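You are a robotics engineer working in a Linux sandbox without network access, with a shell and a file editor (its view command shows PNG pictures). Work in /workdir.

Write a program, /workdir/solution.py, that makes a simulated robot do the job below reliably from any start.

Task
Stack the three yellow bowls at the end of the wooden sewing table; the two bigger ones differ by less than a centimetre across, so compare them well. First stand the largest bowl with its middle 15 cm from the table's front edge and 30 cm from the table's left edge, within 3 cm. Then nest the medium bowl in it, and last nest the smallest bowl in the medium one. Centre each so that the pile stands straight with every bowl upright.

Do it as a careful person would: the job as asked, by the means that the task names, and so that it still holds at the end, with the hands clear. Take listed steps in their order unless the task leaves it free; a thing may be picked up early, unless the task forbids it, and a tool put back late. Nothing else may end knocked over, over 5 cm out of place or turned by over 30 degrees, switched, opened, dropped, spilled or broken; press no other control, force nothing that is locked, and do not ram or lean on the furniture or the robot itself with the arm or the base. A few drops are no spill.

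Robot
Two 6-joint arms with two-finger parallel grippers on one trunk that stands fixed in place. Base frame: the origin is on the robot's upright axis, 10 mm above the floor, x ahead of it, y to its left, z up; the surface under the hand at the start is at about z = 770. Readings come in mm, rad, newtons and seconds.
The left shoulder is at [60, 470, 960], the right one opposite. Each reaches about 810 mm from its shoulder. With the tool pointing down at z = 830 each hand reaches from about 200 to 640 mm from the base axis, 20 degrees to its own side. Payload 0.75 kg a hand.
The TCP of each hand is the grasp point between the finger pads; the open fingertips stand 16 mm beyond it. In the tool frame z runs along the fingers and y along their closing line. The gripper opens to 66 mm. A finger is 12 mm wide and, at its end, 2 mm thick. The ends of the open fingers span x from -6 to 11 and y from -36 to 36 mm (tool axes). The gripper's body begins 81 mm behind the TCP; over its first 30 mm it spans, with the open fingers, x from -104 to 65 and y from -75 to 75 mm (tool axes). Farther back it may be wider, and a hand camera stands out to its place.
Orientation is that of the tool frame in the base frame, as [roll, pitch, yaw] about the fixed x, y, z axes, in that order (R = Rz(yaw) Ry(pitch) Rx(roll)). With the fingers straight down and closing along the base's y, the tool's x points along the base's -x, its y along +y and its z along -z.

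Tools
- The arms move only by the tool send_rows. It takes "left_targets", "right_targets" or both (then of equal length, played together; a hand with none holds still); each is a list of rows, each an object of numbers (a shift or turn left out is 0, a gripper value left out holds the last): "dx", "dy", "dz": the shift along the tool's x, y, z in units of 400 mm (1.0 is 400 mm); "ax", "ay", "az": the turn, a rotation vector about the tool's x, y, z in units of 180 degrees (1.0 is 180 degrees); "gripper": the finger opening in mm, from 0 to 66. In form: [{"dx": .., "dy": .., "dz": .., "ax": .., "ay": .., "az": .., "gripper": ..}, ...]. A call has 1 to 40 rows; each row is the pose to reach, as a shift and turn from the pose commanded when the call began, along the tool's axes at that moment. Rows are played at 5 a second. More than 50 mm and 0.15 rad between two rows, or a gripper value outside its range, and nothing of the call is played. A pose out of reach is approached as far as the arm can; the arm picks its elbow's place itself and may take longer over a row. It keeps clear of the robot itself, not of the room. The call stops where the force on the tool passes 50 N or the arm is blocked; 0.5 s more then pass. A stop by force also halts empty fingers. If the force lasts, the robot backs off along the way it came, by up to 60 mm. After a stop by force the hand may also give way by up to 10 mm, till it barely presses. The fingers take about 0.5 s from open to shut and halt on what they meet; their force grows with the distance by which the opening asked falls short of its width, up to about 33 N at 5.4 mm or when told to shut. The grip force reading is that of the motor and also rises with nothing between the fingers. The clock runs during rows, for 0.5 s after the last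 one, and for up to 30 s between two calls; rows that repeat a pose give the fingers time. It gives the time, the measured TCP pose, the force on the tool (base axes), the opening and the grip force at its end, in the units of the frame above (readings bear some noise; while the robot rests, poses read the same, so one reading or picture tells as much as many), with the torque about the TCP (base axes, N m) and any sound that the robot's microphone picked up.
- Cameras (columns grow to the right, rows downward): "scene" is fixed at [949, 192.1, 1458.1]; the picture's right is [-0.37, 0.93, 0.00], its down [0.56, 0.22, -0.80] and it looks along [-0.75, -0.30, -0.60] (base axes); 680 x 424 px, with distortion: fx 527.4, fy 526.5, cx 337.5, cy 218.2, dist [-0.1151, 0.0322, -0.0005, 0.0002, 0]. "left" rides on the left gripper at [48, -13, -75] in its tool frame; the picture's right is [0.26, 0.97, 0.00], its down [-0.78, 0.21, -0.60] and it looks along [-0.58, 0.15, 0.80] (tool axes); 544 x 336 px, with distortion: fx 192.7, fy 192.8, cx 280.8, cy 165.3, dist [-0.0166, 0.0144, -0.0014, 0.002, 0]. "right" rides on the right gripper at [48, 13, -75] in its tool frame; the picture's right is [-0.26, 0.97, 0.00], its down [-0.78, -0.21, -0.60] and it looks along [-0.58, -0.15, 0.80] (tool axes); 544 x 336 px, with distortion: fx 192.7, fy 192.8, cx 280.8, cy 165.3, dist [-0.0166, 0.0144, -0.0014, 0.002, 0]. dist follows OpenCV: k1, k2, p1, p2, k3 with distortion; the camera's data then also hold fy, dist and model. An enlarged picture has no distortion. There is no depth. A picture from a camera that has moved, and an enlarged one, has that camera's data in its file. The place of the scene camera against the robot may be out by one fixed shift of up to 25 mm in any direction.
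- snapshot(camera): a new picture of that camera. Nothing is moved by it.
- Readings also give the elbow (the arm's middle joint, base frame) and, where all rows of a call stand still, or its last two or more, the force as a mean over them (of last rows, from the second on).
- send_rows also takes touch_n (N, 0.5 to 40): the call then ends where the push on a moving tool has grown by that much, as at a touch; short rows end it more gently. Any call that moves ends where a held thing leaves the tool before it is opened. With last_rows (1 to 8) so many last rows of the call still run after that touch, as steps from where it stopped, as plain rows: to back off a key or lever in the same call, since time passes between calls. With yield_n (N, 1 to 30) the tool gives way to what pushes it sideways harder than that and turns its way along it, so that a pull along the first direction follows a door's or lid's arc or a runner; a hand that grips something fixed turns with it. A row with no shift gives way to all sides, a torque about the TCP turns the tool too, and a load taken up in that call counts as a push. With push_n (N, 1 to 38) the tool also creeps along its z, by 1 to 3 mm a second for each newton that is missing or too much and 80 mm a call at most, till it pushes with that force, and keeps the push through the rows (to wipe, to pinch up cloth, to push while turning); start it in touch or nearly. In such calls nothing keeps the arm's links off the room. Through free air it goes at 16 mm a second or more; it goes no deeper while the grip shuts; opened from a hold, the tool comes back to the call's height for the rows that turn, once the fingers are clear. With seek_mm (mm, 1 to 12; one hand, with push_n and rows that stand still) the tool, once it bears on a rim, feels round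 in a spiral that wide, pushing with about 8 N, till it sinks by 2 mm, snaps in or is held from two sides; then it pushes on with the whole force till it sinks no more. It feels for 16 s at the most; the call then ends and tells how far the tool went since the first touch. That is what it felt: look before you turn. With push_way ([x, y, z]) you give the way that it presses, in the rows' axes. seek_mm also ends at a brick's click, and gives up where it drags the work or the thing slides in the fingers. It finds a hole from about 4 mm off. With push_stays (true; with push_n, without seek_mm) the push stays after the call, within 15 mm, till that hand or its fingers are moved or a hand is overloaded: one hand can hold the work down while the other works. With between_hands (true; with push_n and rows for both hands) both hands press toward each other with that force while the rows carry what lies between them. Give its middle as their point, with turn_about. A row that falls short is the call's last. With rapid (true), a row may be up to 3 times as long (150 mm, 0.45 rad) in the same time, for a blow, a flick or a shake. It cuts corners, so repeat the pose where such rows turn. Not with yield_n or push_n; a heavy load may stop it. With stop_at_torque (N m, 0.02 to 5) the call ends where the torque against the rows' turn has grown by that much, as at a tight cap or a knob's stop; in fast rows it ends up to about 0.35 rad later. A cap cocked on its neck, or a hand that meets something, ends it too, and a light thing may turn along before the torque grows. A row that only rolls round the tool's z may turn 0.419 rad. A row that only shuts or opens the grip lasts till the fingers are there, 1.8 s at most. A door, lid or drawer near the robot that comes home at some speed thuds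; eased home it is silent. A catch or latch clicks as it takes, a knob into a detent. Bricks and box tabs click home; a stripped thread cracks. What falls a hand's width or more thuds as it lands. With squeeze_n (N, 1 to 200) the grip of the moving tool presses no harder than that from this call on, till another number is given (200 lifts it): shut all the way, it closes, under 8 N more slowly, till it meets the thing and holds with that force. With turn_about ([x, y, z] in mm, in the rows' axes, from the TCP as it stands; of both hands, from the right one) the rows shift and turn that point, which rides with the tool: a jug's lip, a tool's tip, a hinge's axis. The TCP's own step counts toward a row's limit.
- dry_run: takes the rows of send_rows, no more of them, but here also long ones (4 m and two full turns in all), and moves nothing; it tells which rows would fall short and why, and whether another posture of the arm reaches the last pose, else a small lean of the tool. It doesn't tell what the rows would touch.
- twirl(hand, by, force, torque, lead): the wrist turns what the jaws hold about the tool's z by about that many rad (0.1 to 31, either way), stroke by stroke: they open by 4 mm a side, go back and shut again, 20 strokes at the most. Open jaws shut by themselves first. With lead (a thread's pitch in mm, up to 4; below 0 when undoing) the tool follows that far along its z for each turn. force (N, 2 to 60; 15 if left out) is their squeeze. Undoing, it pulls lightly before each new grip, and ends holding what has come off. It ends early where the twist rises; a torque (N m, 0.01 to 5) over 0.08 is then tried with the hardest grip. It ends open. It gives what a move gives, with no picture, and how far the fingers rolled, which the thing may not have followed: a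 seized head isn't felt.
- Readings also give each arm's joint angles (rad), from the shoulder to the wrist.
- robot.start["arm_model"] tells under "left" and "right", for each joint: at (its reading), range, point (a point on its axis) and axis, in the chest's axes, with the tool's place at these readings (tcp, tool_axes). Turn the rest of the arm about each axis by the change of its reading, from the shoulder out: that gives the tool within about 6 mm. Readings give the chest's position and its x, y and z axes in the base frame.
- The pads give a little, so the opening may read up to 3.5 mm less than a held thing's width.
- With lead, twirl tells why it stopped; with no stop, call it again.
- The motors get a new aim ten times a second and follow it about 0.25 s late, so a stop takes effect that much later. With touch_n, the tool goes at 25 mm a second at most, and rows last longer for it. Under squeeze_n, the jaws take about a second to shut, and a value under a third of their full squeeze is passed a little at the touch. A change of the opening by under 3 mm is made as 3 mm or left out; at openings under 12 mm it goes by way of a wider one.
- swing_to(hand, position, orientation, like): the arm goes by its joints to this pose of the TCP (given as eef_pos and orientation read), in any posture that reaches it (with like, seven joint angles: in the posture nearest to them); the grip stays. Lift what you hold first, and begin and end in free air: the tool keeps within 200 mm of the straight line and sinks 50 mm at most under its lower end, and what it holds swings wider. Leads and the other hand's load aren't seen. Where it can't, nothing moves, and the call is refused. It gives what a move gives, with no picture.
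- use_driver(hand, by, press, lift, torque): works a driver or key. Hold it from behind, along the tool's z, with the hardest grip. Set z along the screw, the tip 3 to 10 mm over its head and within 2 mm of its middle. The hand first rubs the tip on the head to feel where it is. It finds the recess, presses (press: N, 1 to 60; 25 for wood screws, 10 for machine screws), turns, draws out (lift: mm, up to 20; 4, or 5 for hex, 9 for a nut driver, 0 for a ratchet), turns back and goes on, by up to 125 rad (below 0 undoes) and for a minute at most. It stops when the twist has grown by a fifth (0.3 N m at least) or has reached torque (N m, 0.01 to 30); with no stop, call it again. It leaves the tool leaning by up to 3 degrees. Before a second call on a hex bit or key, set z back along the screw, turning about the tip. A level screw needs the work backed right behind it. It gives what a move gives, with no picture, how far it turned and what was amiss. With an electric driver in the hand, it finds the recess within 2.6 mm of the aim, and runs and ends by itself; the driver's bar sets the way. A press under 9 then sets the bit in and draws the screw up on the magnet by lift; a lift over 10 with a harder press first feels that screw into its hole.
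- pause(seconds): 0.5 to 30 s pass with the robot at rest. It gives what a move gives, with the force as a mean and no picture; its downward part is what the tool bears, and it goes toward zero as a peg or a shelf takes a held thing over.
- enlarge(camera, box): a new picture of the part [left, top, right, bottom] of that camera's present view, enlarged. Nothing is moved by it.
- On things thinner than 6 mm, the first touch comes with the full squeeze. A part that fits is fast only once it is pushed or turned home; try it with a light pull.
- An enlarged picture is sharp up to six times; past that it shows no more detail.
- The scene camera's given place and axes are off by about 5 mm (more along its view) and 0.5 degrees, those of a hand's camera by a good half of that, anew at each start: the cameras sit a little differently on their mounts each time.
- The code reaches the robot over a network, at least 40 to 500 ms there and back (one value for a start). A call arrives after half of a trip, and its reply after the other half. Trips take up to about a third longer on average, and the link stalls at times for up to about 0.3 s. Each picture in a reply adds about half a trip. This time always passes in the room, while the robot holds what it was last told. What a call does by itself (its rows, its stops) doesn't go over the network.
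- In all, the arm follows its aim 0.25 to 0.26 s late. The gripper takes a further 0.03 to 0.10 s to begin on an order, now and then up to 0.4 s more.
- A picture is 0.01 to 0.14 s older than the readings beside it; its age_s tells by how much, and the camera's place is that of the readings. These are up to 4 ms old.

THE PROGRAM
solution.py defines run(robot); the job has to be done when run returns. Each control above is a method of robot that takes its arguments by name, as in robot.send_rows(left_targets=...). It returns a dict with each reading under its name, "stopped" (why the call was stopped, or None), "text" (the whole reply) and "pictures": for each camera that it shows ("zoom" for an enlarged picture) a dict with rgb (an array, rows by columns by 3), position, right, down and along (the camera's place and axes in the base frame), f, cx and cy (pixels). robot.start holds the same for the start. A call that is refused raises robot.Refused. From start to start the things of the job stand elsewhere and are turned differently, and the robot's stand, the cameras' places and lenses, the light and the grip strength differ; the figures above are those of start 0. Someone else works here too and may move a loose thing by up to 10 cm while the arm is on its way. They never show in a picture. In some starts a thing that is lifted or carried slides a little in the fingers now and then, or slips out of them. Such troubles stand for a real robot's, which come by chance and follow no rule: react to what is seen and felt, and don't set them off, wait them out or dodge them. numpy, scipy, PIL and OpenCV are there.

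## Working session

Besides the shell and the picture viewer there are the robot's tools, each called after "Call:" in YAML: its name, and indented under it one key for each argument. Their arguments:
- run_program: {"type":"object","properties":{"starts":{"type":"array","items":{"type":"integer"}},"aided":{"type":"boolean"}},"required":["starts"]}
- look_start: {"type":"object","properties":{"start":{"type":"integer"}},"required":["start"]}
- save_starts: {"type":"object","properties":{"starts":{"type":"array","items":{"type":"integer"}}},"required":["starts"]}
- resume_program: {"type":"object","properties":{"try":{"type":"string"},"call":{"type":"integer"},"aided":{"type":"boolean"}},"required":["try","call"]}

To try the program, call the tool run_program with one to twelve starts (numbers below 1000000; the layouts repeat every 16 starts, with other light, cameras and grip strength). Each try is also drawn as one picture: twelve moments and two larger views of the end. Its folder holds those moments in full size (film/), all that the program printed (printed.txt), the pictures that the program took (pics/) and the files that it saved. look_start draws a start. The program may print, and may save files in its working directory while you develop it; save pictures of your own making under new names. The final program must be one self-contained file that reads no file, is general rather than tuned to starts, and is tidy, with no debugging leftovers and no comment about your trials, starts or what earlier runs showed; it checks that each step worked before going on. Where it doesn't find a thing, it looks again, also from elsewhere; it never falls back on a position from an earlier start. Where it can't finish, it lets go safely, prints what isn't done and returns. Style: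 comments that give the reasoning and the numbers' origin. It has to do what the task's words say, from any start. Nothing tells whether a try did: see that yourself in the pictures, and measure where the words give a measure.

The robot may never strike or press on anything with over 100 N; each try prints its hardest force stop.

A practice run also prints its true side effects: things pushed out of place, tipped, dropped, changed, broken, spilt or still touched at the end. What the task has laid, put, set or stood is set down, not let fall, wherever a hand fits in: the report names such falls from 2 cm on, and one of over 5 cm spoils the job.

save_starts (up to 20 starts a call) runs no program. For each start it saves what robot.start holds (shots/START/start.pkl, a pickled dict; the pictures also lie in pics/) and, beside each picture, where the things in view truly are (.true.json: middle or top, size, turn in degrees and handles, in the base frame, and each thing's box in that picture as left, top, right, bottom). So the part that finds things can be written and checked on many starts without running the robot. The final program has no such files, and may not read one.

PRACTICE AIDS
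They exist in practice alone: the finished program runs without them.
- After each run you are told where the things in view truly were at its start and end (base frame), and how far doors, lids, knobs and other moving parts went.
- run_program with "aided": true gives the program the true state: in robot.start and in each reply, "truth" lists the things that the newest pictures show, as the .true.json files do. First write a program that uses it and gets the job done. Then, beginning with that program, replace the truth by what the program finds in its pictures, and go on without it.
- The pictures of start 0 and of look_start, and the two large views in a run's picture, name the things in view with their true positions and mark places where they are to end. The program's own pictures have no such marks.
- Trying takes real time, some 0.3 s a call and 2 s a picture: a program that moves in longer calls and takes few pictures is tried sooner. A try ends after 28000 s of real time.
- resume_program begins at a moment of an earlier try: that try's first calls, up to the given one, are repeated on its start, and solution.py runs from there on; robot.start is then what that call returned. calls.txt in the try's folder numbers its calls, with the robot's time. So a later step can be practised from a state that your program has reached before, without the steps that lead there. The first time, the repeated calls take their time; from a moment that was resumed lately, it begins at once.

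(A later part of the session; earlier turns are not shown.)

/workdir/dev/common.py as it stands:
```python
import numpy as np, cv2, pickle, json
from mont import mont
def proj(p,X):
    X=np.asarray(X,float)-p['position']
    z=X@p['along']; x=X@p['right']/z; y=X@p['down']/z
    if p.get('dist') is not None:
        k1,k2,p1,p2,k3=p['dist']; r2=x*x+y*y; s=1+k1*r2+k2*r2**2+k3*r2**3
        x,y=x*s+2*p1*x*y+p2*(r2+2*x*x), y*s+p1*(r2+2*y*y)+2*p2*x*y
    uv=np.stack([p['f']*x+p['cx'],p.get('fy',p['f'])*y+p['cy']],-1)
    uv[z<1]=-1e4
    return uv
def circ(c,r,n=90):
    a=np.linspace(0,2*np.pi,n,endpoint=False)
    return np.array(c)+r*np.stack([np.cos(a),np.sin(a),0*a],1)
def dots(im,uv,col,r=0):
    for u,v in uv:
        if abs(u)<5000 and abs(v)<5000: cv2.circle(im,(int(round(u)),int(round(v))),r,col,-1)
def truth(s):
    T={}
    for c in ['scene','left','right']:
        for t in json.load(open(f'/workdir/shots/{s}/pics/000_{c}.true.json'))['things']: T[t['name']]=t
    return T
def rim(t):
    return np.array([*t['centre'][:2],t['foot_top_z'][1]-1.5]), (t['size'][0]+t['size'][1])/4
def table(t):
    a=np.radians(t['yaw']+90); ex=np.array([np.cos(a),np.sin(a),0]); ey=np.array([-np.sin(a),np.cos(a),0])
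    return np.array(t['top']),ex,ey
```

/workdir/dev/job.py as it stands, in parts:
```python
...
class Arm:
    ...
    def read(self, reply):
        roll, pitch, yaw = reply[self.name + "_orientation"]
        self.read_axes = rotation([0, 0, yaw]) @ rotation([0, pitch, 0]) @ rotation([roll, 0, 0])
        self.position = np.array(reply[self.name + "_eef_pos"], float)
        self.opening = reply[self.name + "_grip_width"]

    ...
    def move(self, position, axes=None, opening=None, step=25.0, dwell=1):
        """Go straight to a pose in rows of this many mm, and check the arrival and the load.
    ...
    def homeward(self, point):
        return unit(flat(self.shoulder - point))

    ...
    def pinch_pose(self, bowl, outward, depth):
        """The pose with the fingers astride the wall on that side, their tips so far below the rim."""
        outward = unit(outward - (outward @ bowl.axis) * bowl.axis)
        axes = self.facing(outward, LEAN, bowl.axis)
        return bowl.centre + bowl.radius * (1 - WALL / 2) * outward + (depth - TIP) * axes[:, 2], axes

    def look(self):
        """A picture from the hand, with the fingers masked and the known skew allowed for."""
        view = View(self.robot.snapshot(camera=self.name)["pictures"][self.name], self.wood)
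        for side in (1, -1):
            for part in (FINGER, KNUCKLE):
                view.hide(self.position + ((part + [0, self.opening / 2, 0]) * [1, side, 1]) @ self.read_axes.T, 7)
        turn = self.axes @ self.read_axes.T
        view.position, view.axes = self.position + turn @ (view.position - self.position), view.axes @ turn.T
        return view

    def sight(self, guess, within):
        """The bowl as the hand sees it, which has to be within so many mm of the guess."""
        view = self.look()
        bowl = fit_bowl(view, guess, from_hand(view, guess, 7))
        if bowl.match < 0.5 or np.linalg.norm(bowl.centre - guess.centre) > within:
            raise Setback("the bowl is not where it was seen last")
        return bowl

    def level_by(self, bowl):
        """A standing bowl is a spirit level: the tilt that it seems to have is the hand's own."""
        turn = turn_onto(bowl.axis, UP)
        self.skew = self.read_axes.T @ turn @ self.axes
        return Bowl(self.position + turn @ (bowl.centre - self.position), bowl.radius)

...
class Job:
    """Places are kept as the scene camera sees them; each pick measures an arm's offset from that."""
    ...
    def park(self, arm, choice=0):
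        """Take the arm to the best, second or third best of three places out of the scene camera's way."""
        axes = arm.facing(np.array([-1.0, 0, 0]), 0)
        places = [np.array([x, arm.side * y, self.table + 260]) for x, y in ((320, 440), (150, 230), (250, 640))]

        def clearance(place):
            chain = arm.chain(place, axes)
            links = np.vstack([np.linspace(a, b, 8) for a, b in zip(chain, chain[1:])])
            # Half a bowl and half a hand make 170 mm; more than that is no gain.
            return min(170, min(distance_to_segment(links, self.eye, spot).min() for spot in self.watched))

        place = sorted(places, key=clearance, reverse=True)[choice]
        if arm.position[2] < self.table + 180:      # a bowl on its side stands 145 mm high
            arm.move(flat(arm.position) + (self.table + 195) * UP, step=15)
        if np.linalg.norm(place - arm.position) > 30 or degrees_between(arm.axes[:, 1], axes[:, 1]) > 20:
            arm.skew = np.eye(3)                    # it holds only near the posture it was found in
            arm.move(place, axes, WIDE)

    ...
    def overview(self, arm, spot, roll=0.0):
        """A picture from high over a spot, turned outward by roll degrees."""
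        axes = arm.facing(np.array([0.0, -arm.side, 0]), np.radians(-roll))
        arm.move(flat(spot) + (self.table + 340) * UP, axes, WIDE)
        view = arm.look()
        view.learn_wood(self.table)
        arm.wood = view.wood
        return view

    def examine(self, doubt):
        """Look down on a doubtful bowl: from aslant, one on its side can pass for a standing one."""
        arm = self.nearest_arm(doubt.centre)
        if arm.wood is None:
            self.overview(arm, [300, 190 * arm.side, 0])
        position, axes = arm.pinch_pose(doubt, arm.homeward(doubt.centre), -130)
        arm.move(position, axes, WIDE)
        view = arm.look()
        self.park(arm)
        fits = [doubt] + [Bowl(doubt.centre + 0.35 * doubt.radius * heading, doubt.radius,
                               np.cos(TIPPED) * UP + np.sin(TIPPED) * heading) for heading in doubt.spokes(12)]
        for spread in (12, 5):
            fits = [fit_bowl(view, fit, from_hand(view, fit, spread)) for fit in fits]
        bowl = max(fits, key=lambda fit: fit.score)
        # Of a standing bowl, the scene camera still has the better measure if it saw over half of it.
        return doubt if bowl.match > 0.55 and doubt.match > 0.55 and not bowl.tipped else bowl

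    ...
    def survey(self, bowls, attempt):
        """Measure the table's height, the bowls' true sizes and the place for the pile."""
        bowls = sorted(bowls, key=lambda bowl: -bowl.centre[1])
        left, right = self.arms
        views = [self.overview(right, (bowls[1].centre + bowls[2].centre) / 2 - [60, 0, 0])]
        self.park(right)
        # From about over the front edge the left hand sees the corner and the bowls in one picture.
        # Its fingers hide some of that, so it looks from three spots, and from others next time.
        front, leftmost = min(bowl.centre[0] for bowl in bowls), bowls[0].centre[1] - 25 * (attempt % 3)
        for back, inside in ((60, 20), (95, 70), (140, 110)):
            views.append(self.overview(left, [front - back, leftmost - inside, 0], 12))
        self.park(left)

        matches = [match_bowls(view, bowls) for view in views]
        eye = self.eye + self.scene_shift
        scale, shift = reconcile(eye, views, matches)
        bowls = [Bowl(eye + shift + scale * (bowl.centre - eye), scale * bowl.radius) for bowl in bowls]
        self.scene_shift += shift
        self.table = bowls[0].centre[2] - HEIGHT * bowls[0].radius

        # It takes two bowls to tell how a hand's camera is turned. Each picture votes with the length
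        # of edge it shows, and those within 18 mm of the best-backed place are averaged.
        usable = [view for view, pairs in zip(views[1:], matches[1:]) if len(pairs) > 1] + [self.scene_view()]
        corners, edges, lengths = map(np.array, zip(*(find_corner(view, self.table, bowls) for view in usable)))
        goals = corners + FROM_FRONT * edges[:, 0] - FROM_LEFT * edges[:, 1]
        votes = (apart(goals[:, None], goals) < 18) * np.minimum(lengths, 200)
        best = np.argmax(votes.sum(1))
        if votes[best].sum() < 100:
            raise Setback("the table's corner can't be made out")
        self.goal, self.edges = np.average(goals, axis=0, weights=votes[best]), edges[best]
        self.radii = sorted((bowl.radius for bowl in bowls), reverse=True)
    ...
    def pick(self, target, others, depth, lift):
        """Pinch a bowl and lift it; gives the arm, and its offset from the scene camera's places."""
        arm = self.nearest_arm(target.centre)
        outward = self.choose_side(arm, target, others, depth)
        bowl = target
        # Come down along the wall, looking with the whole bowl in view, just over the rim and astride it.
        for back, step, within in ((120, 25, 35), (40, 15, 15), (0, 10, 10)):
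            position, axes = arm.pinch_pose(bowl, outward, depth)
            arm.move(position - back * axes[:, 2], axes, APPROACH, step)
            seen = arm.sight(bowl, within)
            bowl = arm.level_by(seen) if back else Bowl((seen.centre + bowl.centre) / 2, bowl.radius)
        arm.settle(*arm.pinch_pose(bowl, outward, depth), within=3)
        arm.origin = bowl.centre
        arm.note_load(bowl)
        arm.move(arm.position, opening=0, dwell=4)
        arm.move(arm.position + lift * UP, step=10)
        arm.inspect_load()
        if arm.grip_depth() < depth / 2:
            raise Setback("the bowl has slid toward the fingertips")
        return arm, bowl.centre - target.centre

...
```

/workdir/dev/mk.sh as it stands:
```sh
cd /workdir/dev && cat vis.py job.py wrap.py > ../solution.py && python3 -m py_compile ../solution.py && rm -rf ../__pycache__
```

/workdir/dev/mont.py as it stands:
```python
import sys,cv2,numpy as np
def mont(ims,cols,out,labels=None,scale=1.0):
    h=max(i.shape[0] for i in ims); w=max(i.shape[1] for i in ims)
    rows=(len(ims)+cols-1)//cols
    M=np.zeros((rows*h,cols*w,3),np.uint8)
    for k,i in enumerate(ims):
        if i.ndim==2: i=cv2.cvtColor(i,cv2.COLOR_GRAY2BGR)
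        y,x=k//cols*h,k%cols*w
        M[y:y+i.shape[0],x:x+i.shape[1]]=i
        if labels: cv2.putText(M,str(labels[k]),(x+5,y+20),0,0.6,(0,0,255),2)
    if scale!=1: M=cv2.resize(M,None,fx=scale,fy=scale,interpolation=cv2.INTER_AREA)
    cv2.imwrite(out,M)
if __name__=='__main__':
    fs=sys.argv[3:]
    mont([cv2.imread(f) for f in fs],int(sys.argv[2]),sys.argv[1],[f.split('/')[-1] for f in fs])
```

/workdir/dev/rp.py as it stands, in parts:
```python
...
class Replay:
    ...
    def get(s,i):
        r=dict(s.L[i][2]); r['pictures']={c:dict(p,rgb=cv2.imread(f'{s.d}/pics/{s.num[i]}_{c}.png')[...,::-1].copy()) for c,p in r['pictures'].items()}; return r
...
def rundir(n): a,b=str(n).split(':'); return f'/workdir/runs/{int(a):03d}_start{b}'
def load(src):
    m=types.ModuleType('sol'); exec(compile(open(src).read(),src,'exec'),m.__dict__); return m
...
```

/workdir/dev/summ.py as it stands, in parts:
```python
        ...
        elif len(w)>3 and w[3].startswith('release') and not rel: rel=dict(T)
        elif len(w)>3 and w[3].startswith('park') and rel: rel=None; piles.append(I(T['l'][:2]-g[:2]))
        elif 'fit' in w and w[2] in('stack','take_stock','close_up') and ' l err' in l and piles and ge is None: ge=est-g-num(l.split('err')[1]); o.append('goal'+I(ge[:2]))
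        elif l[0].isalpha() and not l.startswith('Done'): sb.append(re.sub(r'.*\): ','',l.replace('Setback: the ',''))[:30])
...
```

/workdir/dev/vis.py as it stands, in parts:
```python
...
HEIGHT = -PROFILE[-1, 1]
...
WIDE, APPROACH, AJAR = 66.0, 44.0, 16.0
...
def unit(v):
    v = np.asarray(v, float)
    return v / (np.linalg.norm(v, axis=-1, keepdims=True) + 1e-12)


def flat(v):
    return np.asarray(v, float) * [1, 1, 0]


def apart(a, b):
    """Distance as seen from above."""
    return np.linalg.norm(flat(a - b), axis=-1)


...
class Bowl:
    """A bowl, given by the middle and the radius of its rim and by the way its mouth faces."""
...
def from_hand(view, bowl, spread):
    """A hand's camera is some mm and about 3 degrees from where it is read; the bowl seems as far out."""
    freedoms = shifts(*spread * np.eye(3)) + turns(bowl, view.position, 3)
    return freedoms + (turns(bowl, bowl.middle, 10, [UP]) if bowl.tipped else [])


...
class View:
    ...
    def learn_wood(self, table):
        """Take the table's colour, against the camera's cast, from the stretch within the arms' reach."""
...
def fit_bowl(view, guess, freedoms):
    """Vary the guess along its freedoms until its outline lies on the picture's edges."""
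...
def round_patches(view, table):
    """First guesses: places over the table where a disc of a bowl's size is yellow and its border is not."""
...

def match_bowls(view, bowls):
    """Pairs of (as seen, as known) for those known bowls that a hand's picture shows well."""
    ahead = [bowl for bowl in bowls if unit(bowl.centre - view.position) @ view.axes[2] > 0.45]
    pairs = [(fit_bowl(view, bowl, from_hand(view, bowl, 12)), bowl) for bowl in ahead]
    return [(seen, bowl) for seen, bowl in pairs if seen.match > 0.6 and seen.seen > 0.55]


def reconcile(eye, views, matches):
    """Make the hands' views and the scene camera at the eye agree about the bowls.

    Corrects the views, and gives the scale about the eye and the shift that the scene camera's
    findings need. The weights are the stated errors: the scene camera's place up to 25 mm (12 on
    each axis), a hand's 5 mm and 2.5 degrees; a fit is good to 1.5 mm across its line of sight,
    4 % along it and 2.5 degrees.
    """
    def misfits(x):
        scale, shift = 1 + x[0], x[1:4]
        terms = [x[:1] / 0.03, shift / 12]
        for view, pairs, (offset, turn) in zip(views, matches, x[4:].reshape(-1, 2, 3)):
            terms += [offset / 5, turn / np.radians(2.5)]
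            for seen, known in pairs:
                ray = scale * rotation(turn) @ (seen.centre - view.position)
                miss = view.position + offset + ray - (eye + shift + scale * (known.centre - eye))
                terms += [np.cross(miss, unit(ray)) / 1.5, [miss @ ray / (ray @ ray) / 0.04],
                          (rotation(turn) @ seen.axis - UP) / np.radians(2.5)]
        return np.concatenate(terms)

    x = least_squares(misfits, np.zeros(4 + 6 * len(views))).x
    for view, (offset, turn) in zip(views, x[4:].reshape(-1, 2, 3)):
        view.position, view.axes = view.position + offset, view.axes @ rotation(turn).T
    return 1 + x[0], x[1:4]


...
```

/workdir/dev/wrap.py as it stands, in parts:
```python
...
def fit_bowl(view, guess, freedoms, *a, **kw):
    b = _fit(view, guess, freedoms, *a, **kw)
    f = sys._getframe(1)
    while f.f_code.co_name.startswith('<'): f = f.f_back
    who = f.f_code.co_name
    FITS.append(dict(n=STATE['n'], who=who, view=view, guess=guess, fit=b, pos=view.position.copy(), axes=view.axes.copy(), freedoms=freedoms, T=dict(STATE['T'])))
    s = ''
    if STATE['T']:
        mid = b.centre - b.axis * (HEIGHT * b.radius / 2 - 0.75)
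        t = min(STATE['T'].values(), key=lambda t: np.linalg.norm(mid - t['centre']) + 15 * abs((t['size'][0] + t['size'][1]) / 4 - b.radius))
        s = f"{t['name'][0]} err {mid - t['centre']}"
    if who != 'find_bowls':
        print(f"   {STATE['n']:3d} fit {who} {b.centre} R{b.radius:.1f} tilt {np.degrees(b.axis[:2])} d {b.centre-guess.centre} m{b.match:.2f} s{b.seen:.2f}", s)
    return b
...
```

```bash
cd /workdir/dev; python3 - <<'E'
s=open('vis.py').read()
a=s.index('def match_bowls'); b=s.index('def reconcile')
s=s[:a]+'''def seek_bowl(view, guess):
    """Fit a standing bowl in a hand's picture, where it may appear as much as its own width from the guess."""
    patches = round_patches(view, guess.centre[2] - HEIGHT * guess.radius)
    fits = [guess] + [Bowl(guess.centre + flat(patch.centre - guess.centre), guess.radius)
                      for patch in patches if apart(patch.centre, guess.centre) < 2 * guess.radius]
    for spread in (12, 5):
        fits = [fit_bowl(view, fit, from_hand(view, fit, spread)) for fit in fits]
    return max(fits, key=lambda fit: fit.score * min(fit.seen, 0.6))


def match_bowls(view, bowls):
    """Pairs of (as seen, as known) for those known bowls that a hand's picture shows well."""
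    pairs = [(seek_bowl(view, bowl), bowl) for bowl in bowls if unit(bowl.centre - view.position) @ view.axes[2] > 0.45]

    def distance(bowl):
        return np.linalg.norm(bowl.centre - view.position)

    # A big bowl taken for the small one, or the other way round, would seem a quarter nearer or farther.
    return [(seen, bowl) for seen, bowl in pairs
            if seen.match > 0.6 and seen.seen > 0.55 and abs(distance(seen) / distance(bowl) - 1) < 0.12]


'''+s[b:]
open('vis.py','w').write(s)
s=open('job.py').read()
s=s.replace('''    def look(self):
        """A picture from the hand, with the fingers masked and the known skew allowed for."""''','''    def look(self, table=None):
        """A picture from the hand, with the fingers masked and the known skew allowed for.

        Given the table's height, the wood's colour is taken afresh; that needs some distance.
        """''').replace('''view.axes @ turn.T
        return view
''','''view.axes @ turn.T
        if table is not None:
            view.learn_wood(table)
            self.wood = view.wood
        return view
''').replace('''        bowl = fit_bowl(view, guess, from_hand(view, guess, 7))
''','''        bowl = seek_bowl(view, guess) if within > 35 else fit_bowl(view, guess, from_hand(view, guess, 7))
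''').replace('''            arm.skew = np.eye(3)                    # it holds only near the posture it was found in
''','').replace('''        view = arm.look()
        view.learn_wood(self.table)
        arm.wood = view.wood
        return view
''','''        return arm.look(self.table)

    def look_down(self, arm, bowl):
        """A picture from 130 mm over the rim, which shows the whole bowl."""
        arm.move(*arm.pinch_pose(bowl, arm.homeward(bowl.centre), -130), WIDE)
        return arm.look(self.table)
''').replace('''        if arm.wood is None:
            self.overview(arm, [300, 190 * arm.side, 0])
        position, axes = arm.pinch_pose(doubt, arm.homeward(doubt.centre), -130)
        arm.move(position, axes, WIDE)
        view = arm.look()
''','''        view = self.look_down(arm, doubt)
''').replace("((120, 25, 35), (40, 15, 15)","((120, 25, 45), (40, 15, 15)")
s=s.replace('''        left, right = self.arms
        views = [self.overview(right, (bowls[1].centre + bowls[2].centre) / 2 - [60, 0, 0])]
        self.park(right)
''','''        left, right = self.arms
        views = []
''')
a=s.index('        # From about over the front edge'); b=s.index('        matches = [match_bowls(view, bowls)')
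s=s[:a]+'''        # A near look by each hand ties the bowls to the arms and shows how that hand is tilted. Then,
        # from about over the front edge, the left hand sees the corner and the bowls in one picture.
        # Its fingers hide some of that, so it looks from three spots, and from others next time.
        front, leftmost = min(bowl.centre[0] for bowl in bowls), bowls[0].centre[1] - 25 * (attempt % 3)
        lookouts = [[front - back, leftmost - inside, 0] for back, inside in ((50, 20), (80, 70), (110, 120))]
        for arm, bowl, spots in ((right, bowls[-1], []), (left, bowls[0], lookouts)):
            views.append(self.look_down(arm, bowl))
            seen = seek_bowl(views[-1], bowl)
            if seen.match > 0.6:
                arm.level_by(seen)
            views += [self.overview(arm, spot, 12) for spot in spots]
            self.park(arm)

'''+s[b:]
s=s.replace("zip(views[1:], matches[1:])","zip(views[-3:], matches[-3:])")
open('job.py','w').write(s)
s=open('wrap.py').read()
s=s.replace("if who != 'find_bowls':","if who not in ('find_bowls', 'seek_bowl', 'examine'):")
s+='''_sb = seek_bowl
def seek_bowl(v, g):
    b = _sb(v, g); print(f"   {STATE['n']:3d} fit seek {b.centre} R{b.radius:.1f} tilt {np.degrees(b.axis[:2])} d {b.centre-g.centre} m{b.match:.2f} s{b.seen:.2f}"); return b
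_ex = Job.examine
def _e(self, g):
    b = _ex(self, g); print(f"   {STATE['n']:3d} fit examine {b.centre} R{b.radius:.1f} axis {100*b.axis} d {b.centre-g.centre} m{b.match:.2f} s{b.seen:.2f}"); return b
Job.examine = _e
'''
open('wrap.py','w').write(s)
E
grep -n "release" summ.py; sed -i "s/elif len(w)>3 and w\[3\].startswith('park') and rel: rel=None; piles/elif w[0]=='stock' and rel: rel=None; piles/; s/and piles and ge is None/and (piles or rel) and ge is None/" summ.py; python3 summ.py 14; sh mk.sh
```

```text
18:        elif len(w)>3 and w[3].startswith('release') and not rel: rel=dict(T)
6: L/M 1.052 goal(-2,3) pile (-7,7) (-7,4) (-10,2) fall m11/4° s10/4° end 11 (0,0) (1,0) 
10: L/M 1.049 goal(1,0) pile (2,2) (0,5) (1,-1) fall m9/5° s12/2° end 1 (0,0) (4,0) 
12: L/M 1.057 goal(-2,10) pile (-3,24) (7,11) (10,12) (9,11) fall l5/1° m11/3° s9/4° end 15 (0,1) (3,1) 
14: L/M 1.056 goal(6,-1) pile (5,-1) (6,0) (6,0) fall m14/5° s14/5° end 6 (0,1) (3,1) ['bowl is not where it was seen ']
68: L/M 1.053 goal(-2,-8) pile (-2,-3) (-1,-3) (-9,-1) fall m8/3° s11/2° end 9 (0,1) (4,1) ['bowl is not in the fingers; lo']
```

Call:
run_program:
  starts: [12,68,73,46]
  aided: true

```text
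start 12: the program ran to its end; ended at 129 s after 99 calls; force stops 0; side effects: none; picture: runs/015_start12/film.png
truly, at the start (base frame, mm): large bowl middle [445.0, -220.0, 830.0], turned 90.0 degrees; medium bowl middle [351.0, 174.0, 828.0], turned 154.0 degrees; small bowl middle [288.0, -182.0, 819.0], turned 176.0 degrees; coat button middle [555.0, -289.0, 788.0], turned 113.0 degrees; pattern weight middle [555.0, -330.0, 805.0], turned 90.0 degrees; pattern weight middle [575.0, -390.0, 805.0], turned 90.0 degrees; hem piece middle [552.0, -28.0, 786.0], its own corners [[635.0, -102.0, 786.0], [639.0, 36.0, 787.0], [472.0, 43.0, 787.0], [468.0, -94.0, 787.0]], 100% lying open; pattern weight middle [555.0, -450.0, 805.0], turned 90.0 degrees; thread spool middle [775.0, -180.0, 1073.0], turned -177.0 degrees; presser feet drawer middle [439.0, 30.0, 641.0], slid to 0.0 (shut 0.0, open 328.0)
truly, at the end (base frame, mm): large bowl middle [369.0, -21.0, 830.0], turned 115.0 degrees; sewing table top top [474.0, -1130.0, 786.0], turned -90.0 degrees; medium bowl middle [369.0, -21.0, 837.0], turned 141.0 degrees; small bowl middle [372.0, -18.0, 833.0], turned 147.0 degrees; pattern weight middle [555.0, -450.0, 805.0], turned 90.0 degrees; pattern weight middle [555.0, -330.0, 805.0], turned 90.0 degrees; pattern weight middle [575.0, -390.0, 805.0], turned 90.0 degrees; coat button middle [555.0, -289.0, 788.0], turned 113.0 degrees; marking chalk middle [536.0, -231.0, 790.0], turned -131.0 degrees; tracing sheet middle [575.0, -610.0, 786.0], its own corners [[664.0, -680.0, 786.0], [665.0, -540.0, 786.0], [485.0, -540.0, 786.0], [484.0, -680.0, 786.0]], 100% lying open
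truly, parts that move: presser feet drawer slides from 0 (shut) to 328 (open) mm: 0 at the start, 0 to 0 on the way, 0 at the end; hand crank machine crank turns from 0 (shut) to 360 (open) degrees: 0 at the start, 0 to 0 on the way, 0 at the end; hand crank machine bobbin drawer slides from 0 (shut) to 55 (open) mm: 0 at the start, 0 to 0 on the way, 0 at the end; hand crank machine needle bar slides from 0 (shut) to 24 (open) mm: 0 at the start, 0 to 0 on the way, 0 at the end; zippers drawer slides from 0 (shut) to 328 (open) mm: 0 at the start, 0 to 0 on the way, 0 at the end; hand crank machine feed dog slides from -3 (shut) to 3 (open) mm: 0 at the start, 0 to 0 on the way, 0 at the end; hand crank machine foot lever turns from 0 (shut) to 50 (open) degrees: 0 at the start, 0 to 0 on the way, 0 at the end; hand crank machine presser foot slides from 0 (shut) to 13 (open) mm: 0 at the start, 0 to 0 on the way, 0 at the end
SURVEY goal [364.9 -27.3 779.5] radii [75.8 71.8 57.6] shift [  2.6   8.5 -14.3]
Done: the three bowls stand nested at their place.

start 68: the program ran to its end; ended at 1100 s after 446 calls; force stops 0; side effects: bowl tipped; bowl on the floor; picture: runs/015_start68/film.png
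truly, at the start (base frame, mm): large bowl middle [493.0, -201.0, 833.0], turned 85.0 degrees; sewing table top top [445.0, -1110.0, 790.0], turned -95.0 degrees; medium bowl middle [434.0, 200.0, 831.0], turned -60.0 degrees; small bowl middle [336.0, -181.0, 822.0], turned 3.0 degrees; marking chalk middle [583.0, -219.0, 794.0], turned -135.0 degrees; coat button middle [597.0, -279.0, 792.0], turned -72.0 degrees; pattern weight middle [593.0, -320.0, 809.0], turned 85.0 degrees
truly, at the end (base frame, mm): 
truly, parts that move: hand crank machine crank turns from 0 (shut) to 360 (open) degrees: 0 at the start, 0 to 0 on the way, 0 at the end; presser feet drawer slides from 0 (shut) to 328 (open) mm: 0 at the start, 0 to 0 on the way, 0 at the end; hand crank machine bobbin drawer slides from 0 (shut) to 55 (open) mm: 0 at the start, 0 to 0 on the way, 0 at the end; light pad key slides from 0 (shut) to 3 (open) mm: -0 at the start, -0 to -0 on the way, -0 at the end; zippers drawer slides from 0 (shut) to 328 (open) mm: 0 at the start, 0 to 0 on the way, 0 at the end; hand crank machine needle bar slides from 0 (shut) to 24 (open) mm: 0 at the start, 0 to 0 on the way, 0 at the end; hand crank machine feed dog slides from -3 (shut) to 3 (open) mm: 0 at the start, 0 to 0 on the way, 0 at the end; hand crank machine presser foot slides from 0 (shut) to 13 (open) mm: 0 at the start, 0 to 0 on the way, 0 at the end
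k: 2 bowls are seen standing straight, not 3; looking again.
Setback: 2 bowls are seen standing straight, not 3; looking again.
Setback: the right arm fell short (no reason given); looking again.
Setback: the right arm fell short (no reason given); looking again.
Setback: the right arm fell short (no reason given); looking again.
Setback: the right arm fell short (no reason given); looking again.
Setback: the right arm fell short (no reason given); looking again.
Setback: 2 bowls are seen standing straight, not 3; looking again.
Not done: a bowl lies on its side, and the pile is not finished.

start 73: the program ran to its end; ended at 135 s after 108 calls; force stops 0; side effects: none; picture: runs/015_start73/film.png
truly, at the start (base frame, mm): large bowl middle [463.0, -224.0, 833.0], turned 84.0 degrees; sewing table top top [395.0, -1132.0, 788.0], turned -96.0 degrees; medium bowl middle [418.0, 176.0, 831.0], turned 27.0 degrees; small bowl middle [307.0, -180.0, 822.0], turned -178.0 degrees; marking chalk middle [552.0, -244.0, 792.0], turned -137.0 degrees; hem piece middle [589.0, -44.0, 789.0], its own corners [[664.0, -126.0, 789.0], [683.0, 10.0, 789.0], [518.0, 35.0, 789.0], [499.0, -101.0, 790.0]], 100% lying open; coat button middle [564.0, -305.0, 790.0], turned 107.0 degrees; pattern weight middle [560.0, -345.0, 807.0], turned 84.0 degrees
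truly, at the end (base frame, mm): large bowl middle [401.0, -20.0, 833.0], turned 108.0 degrees; sewing table top top [395.0, -1132.0, 788.0], turned -96.0 degrees; medium bowl middle [401.0, -20.0, 843.0], turned 14.0 degrees; small bowl middle [404.0, -19.0, 839.0], turned 144.0 degrees; pattern weight middle [547.0, -464.0, 807.0], turned 84.0 degrees; pattern weight middle [574.0, -407.0, 807.0], turned 84.0 degrees; pattern weight middle [560.0, -345.0, 807.0], turned 84.0 degrees; coat button middle [564.0, -305.0, 790.0], turned 107.0 degrees; tracing sheet middle [550.0, -625.0, 789.0], its own corners [[632.0, -705.0, 788.0], [647.0, -565.0, 788.0], [468.0, -546.0, 788.0], [453.0, -685.0, 789.0]], 100% lying open; marking chalk middle [552.0, -244.0, 792.0], turned -137.0 degrees
truly, parts that move: hand crank machine crank turns from 0 (shut) to 360 (open) degrees: 0 at the start, 0 to 0 on the way, 0 at the end; presser feet drawer slides from 0 (shut) to 328 (open) mm: 27.4 at the start, 27.4 to 27.4 on the way, 27.4 at the end; hand crank machine bobbin drawer slides from 0 (shut) to 55 (open) mm: 0 at the start, 0 to 0 on the way, 0 at the end; hand crank machine needle bar slides from 0 (shut) to 24 (open) mm: 0 at the start, 0 to 0 on the way, 0 at the end; zippers drawer slides from 0 (shut) to 328 (open) mm: 0 at the start, 0 to 0 on the way, 0 at the end; hand crank machine presser foot slides from 0 (shut) to 13 (open) mm: 0 at the start, 0 to 0 on the way, 0 at the end
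SURVEY goal [400.8 -26.4 785.5] radii [75.4 71.6 56.7] shift [  6.3   6.3 -18.8]
Setback: the bowl is not where it was seen last; looking again.
Done: the three bowls stand nested at their place.

start 46: the program ran to its end; ended at 188 s after 131 calls; force stops 0; side effects: none; picture: runs/015_start46/film.png
truly, at the start (base frame, mm): large bowl middle [488.0, -178.0, 831.0], turned 93.0 degrees; sewing table top top [568.0, -1085.0, 787.0], turned -87.0 degrees; medium bowl middle [376.0, 204.0, 829.0], turned -152.0 degrees; small bowl middle [321.0, -161.0, 820.0], turned 71.0 degrees; marking chalk middle [574.0, -179.0, 791.0], turned -127.0 degrees; hem piece middle [584.0, 20.0, 787.0], its own corners [[672.0, -49.0, 787.0], [668.0, 89.0, 788.0], [501.0, 87.0, 788.0], [505.0, -51.0, 788.0]], 100% lying open; coat button middle [602.0, -240.0, 789.0], turned 116.0 degrees; pattern weight middle [604.0, -282.0, 806.0], turned 93.0 degrees
truly, at the end (base frame, mm): large bowl middle [399.0, 4.0, 831.0], turned 118.0 degrees; sewing table top top [568.0, -1085.0, 787.0], turned -87.0 degrees; medium bowl middle [399.0, 3.0, 838.0], turned -165.0 degrees; small bowl middle [399.0, 5.0, 834.0], turned 30.0 degrees; pattern weight middle [611.0, -401.0, 806.0], turned 93.0 degrees; pattern weight middle [628.0, -340.0, 806.0], turned 93.0 degrees; pattern weight middle [604.0, -282.0, 806.0], turned 93.0 degrees; tracing sheet middle [640.0, -560.0, 787.0], its own corners [[733.0, -625.0, 787.0], [726.0, -485.0, 787.0], [546.0, -495.0, 787.0], [553.0, -635.0, 787.0]], 100% lying open; coat button middle [602.0, -240.0, 789.0], turned 116.0 degrees; marking chalk middle [574.0, -179.0, 791.0], turned -127.0 degrees
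truly, parts that move: hand crank machine crank turns from 0 (shut) to 360 (open) degrees: 0 at the start, 0 to 0 on the way, 0 at the end; hand crank machine bobbin drawer slides from 0 (shut) to 55 (open) mm: 0 at the start, 0 to 0 on the way, 0 at the end; light pad key slides from 0 (shut) to 3 (open) mm: -0 at the start, -0 to -0 on the way, -0 at the end; hand crank machine needle bar slides from 0 (shut) to 24 (open) mm: 0 at the start, 0 to 0 on the way, 0 at the end; zippers drawer slides from 0 (shut) to 328 (open) mm: 0 at the start, 0 to 0 on the way, 0 at the end; hand crank machine feed dog slides from -3 (shut) to 3 (open) mm: 0 at the start, 0 to 0 on the way, 0 at the end; hand crank machine presser foot slides from 0 (shut) to 13 (open) mm: 0 at the start, 0 to 0 on the way, 0 at the end
Setback: the table's corner can't be made out; looking again.
SURVEY goal [415.    4.2 783.2] radii [74.5 70.5 56.4] shift [  8.8  -7.1 -34.5]
Setback: the bowl is not where it was seen last; looking again.
Done: the three bowls stand nested at their place.
```

```bash
cd /workdir/dev; python3 summ.py 15 | cut -c1-230; grep -n "^Setback" ../runs/015_start68/log.txt | head -3; awk '/^Setback/{c++} c<1' ../runs/015_start68/log.txt | tail -16 | sed 's/ F\[[^]]*\]//' | tr -s ' ' | cut -c1-130; awk '/^Setback/{c++} c==1' ../runs/015_start68/log.txt | grep -v "park<" | head -24 | sed 's/ F\[[^]]*\]//' | tr -s ' ' | cut -c1-130
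```

```text
12: L/M 1.056 goal(-1,4) pile (-1,11) (3,8) (4,9) fall m14/4° s11/5° end 10 (0,1) (4,1) 
46: L/M 1.057 goal(7,-1) pile (2,-1) (5,-2) (5,-2) fall m15/5° s11/6° end 6 (1,1) (1,1) ["table's corner can't be made o", 'bowl is not where it was seen ']
68: L/M 1.053 goal(1,-15) pile (3,-11) fall end 11 (223,1) (191,0) ['bowl is not in the fingers; lo', 'Setback: 2 bowls are seen stan', 'right arm fell short (no reaso', 'right arm fell short (no reaso', 'right arm fell short (no 
73: L/M 1.053 goal(1,3) pile (-1,7) (-1,7) (-1,7) fall l7/0° m10/4° s11/6° end 7 (0,0) (3,0) ['bowl is not where it was seen ']
83:Setback: the bowl is not in the fingers; looking again.
103:Setback: 2 bowls are seen standing straight, not 3; looking again.
113:Setback: the right arm fell short (no reason given); looking again.
 47 fit close_up [ 336.1 -178.4 863.9] R54.4 tilt [0. 0.] d [0.6 2.2 1. ] m0.97 s1.00 s err [ 0.1 2.6 10.5]
 stock [([432, -13], 71.9, 0, False), ([436, 202], 68.0, 0, False), ([336, -178], 54.4, 0, False)]
 49 t76 l pick<nest n10 at [346 236 992] err [-0.7 2.3 -1.7] w43.9 
 50 fit seek [444.5 196.7 879.4] R68.0 tilt [-1. -0.3] d [ 8.3 -5.1 -0.6] m1.00 s0.84
 51 t79 l pick<nest n7 at [372 221 915] err [ 0.3 -1. 1.1] w43.9 
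 52 fit sight [437.8 192.7 877.2] R68.0 tilt [ 0.2 -0.1] d [-4.6 -3.4 -0.7] m1.00 s0.80 m err [ 3.7 -7.3 6.8]
 53 t82 l pick<nest n6 at [376 216 875] err [-0.1 0.9 0.3] w43.9 
 54 fit sight [435.6 190. 874.4] R68.0 tilt [-0.6 -1.9] d [-2.3 -2.6 -3. ] m0.95 s0.78 m err [ 2. -8.7 4. ]
 55 t83 l settle<pick n2 at [377 213 874] err [ 1.8 -0.8 1. ] w43.9 
 56 t85 l pick<nest n5 at [376 212 874] err [-0.3 -0.5 -0.1] w3.1 
 57 t87 l pick<nest n5 at [375 213 898] err [-1.1 0.5 -5.9] w3.1 
 TRUE m [436 207 854] tilt 1 foot 812 R 67.75
 58 fit inspect_load [437.1 196. 902.2] R68.0 tilt [-0.2 0. ] d [ 0.5 4.9 -0.9] m1.00 s0.51 m err [ 1.3 -11. 8.8]
 58 fit inspect_load [438.6 195.8 899.7] R68.0 tilt [-1.2 -0.3] d [-0.8 5.7 9.1] m0.95 s0.52 m err [ 3.5 -11. 6.3]
 depth 20
 59 t90 l nest<step n7 at [377 212 980] err [ 2.1 -0.8 3. ] w0.0 stopped in row 7 (left hand): the held thing left the tool; the c
Setback: the bowl is not in the fingers; looking again.
 63 fit close_up [432. -13.4 884.5] R71.9 tilt [0. 0.] d [-1.1 0.8 1.4] m0.92 s1.00 l err [-0. 2.6 9.9]
 64 fit close_up [ 336.1 -178.6 863.8] R54.4 tilt [0. 0.] d [0.4 2. 1. ] m0.97 s1.00 s err [ 0.1 2.4 10.5]
 71 t117 r overview<take_stock n20 at [ 301 -187 1134] err [ 0.6 3.1 -5.9] w66.0 
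 74 t126 r look_down<examine n17 at [ 598 -192 996] err [-15.2 -11.9 -4.8] w66.0 REACH 
 76 fit examine [ 754.9 -163.4 879.9] R50.3 axis [ 72.1 -12.5 68.1] d [ 67.2 -22.4 20.8] m0.50 s1.00
 77 t136 l overview<take_stock n20 at [ 300 188 1131] err [-0.4 -2.3 -8.6] w66.0 
 80 t145 r overview<take_stock n17 at [ 433 -189 1131] err [ 2.9 1.1 -8.8] w66.0 
 83 t154 l overview<take_stock n17 at [ 430 192 1135] err [ 0.3 2.5 -4.7] w66.0 REACH 
```

```bash
cd /workdir/dev; grep -B1 -A4 "left the tool" ../runs/014_start68/log.txt | sed 's/ F\[[^]]*\]//' | tr -s ' ' | cut -c1-110; cat > mkres2.py <<'E'
import pickle,sys
from rp import rundir
L=pickle.load(open(rundir(sys.argv[1])+'/log.pkl','rb'))
calls=[(L[int(i)][0],L[int(i)][1]) for i in sys.argv[2:]]
open('/workdir/solution.py','w').write(f'''import numpy as np
CALLS={calls!r}
def run(robot):
    for name,kw in CALLS:
        r=getattr(robot,name)(**kw)
        h='left' if 'left_targets' in kw else 'right'
        print(r['t'],r.get(h+'_eef_pos'),r.get(h+'_grip_width'),r['stopped'])
    for k in range(8):
        s=robot.snapshot(camera='scene')
        print([(t['centre'],t['tilt']) for t in s['truth'] if t['name']=='medium bowl'])
''')
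E
python3 mkres2.py 15:68 59
```

```text
 83 t123 r pick<nest n5 at [ 330 -230 853] err [-0.3 0.6 -1. ] w4.3 
 84 t125 r pick<nest n5 at [ 331 -230 884] err [ 0.9 -0.1 1.6] w0.0 stopped in row 5 (right hand): the held th
Setback: the bowl is not in the fingers; looking again.
 85 t128 r park<take_stock n8 at [ 332 -229 986] err [0.6 0.7 0.4] w0.0 
 86 t132 r park<take_stock n16 at [ 319 -441 1050] err [-1.4 -1.4 -0.8] w65.8 
 TRUE s [ 348 -157 822] tilt 0 foot 790 R 54.5
```

Call:
resume_program:
  try: "015_start68"
  call: 58
  aided: true

```text
start 68: the program ran to its end; ended at 94 s after 9 calls; force stops 0; side effects: bowl tipped; bowl on the floor; picture: runs/016_start68/film.png
truly, at the start (base frame, mm): large bowl middle [493.0, -201.0, 833.0], turned 85.0 degrees; sewing table top top [445.0, -1110.0, 790.0], turned -95.0 degrees; medium bowl middle [434.0, 200.0, 831.0], turned -60.0 degrees; small bowl middle [336.0, -181.0, 822.0], turned 3.0 degrees; marking chalk middle [583.0, -219.0, 794.0], turned -135.0 degrees; coat button middle [597.0, -279.0, 792.0], turned -72.0 degrees; pattern weight middle [593.0, -320.0, 809.0], turned 85.0 degrees
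truly, at the end (base frame, mm): large bowl middle [432.0, -16.0, 833.0], turned 103.0 degrees; sewing table top top [445.0, -1110.0, 790.0], turned -95.0 degrees; medium bowl middle [172.0, 268.0, 51.0], turned -133.0 degrees; small bowl middle [336.0, -181.0, 822.0], turned 3.0 degrees; pattern weight middle [583.0, -439.0, 809.0], turned 85.0 degrees; hem piece middle [616.0, -18.0, 790.0], its own corners [[693.0, -99.0, 790.0], [708.0, 38.0, 791.0], [542.0, 59.0, 791.0], [527.0, -77.0, 792.0]], 100% lying open; pattern weight middle [608.0, -381.0, 809.0], turned 85.0 degrees; pattern weight middle [593.0, -320.0, 809.0], turned 85.0 degrees; tracing sheet middle [589.0, -600.0, 790.0], its own corners [[673.0, -678.0, 790.0], [685.0, -538.0, 790.0], [506.0, -523.0, 790.0], [494.0, -662.0, 790.0]], 100% lying open; coat button middle [597.0, -279.0, 792.0], turned -72.0 degrees; marking chalk middle [583.0, -219.0, 794.0], turned -135.0 degrees
truly, parts that move: hand crank machine crank turns from 0 (shut) to 360 (open) degrees: 0 at the start, 0 to 0 on the way, 0 at the end; presser feet drawer slides from 0 (shut) to 328 (open) mm: 0 at the start, 0 to 0 on the way, 0 at the end; hand crank machine bobbin drawer slides from 0 (shut) to 55 (open) mm: 0 at the start, 0 to 0 on the way, 0 at the end; light pad key slides from 0 (shut) to 3 (open) mm: -0 at the start, -0 to -0 on the way, -0 at the end; zippers drawer slides from 0 (shut) to 328 (open) mm: 0 at the start, 0 to 0 on the way, 0 at the end; hand crank machine needle bar slides from 0 (shut) to 24 (open) mm: 0 at the start, 0 to 0 on the way, 0 at the end; hand crank machine feed dog slides from -3 (shut) to 3 (open) mm: 0 at the start, 0 to 0 on the way, 0 at the end
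90.2 [377.4, 212.4, 979.7] 0.0 stopped in row 7 (left hand): the held thing left the tool; the commanded pose is now the measured one
[([171.0, 267.0, 51.0], 180)]
[([172.0, 268.0, 51.0], 180)]
[([172.0, 268.0, 51.0], 180)]
[([172.0, 268.0, 51.0], 180)]
[([172.0, 268.0, 51.0], 180)]
[([172.0, 268.0, 51.0], 180)]
[([172.0, 268.0, 51.0], 180)]
[([172.0, 268.0, 51.0], 180)]
```

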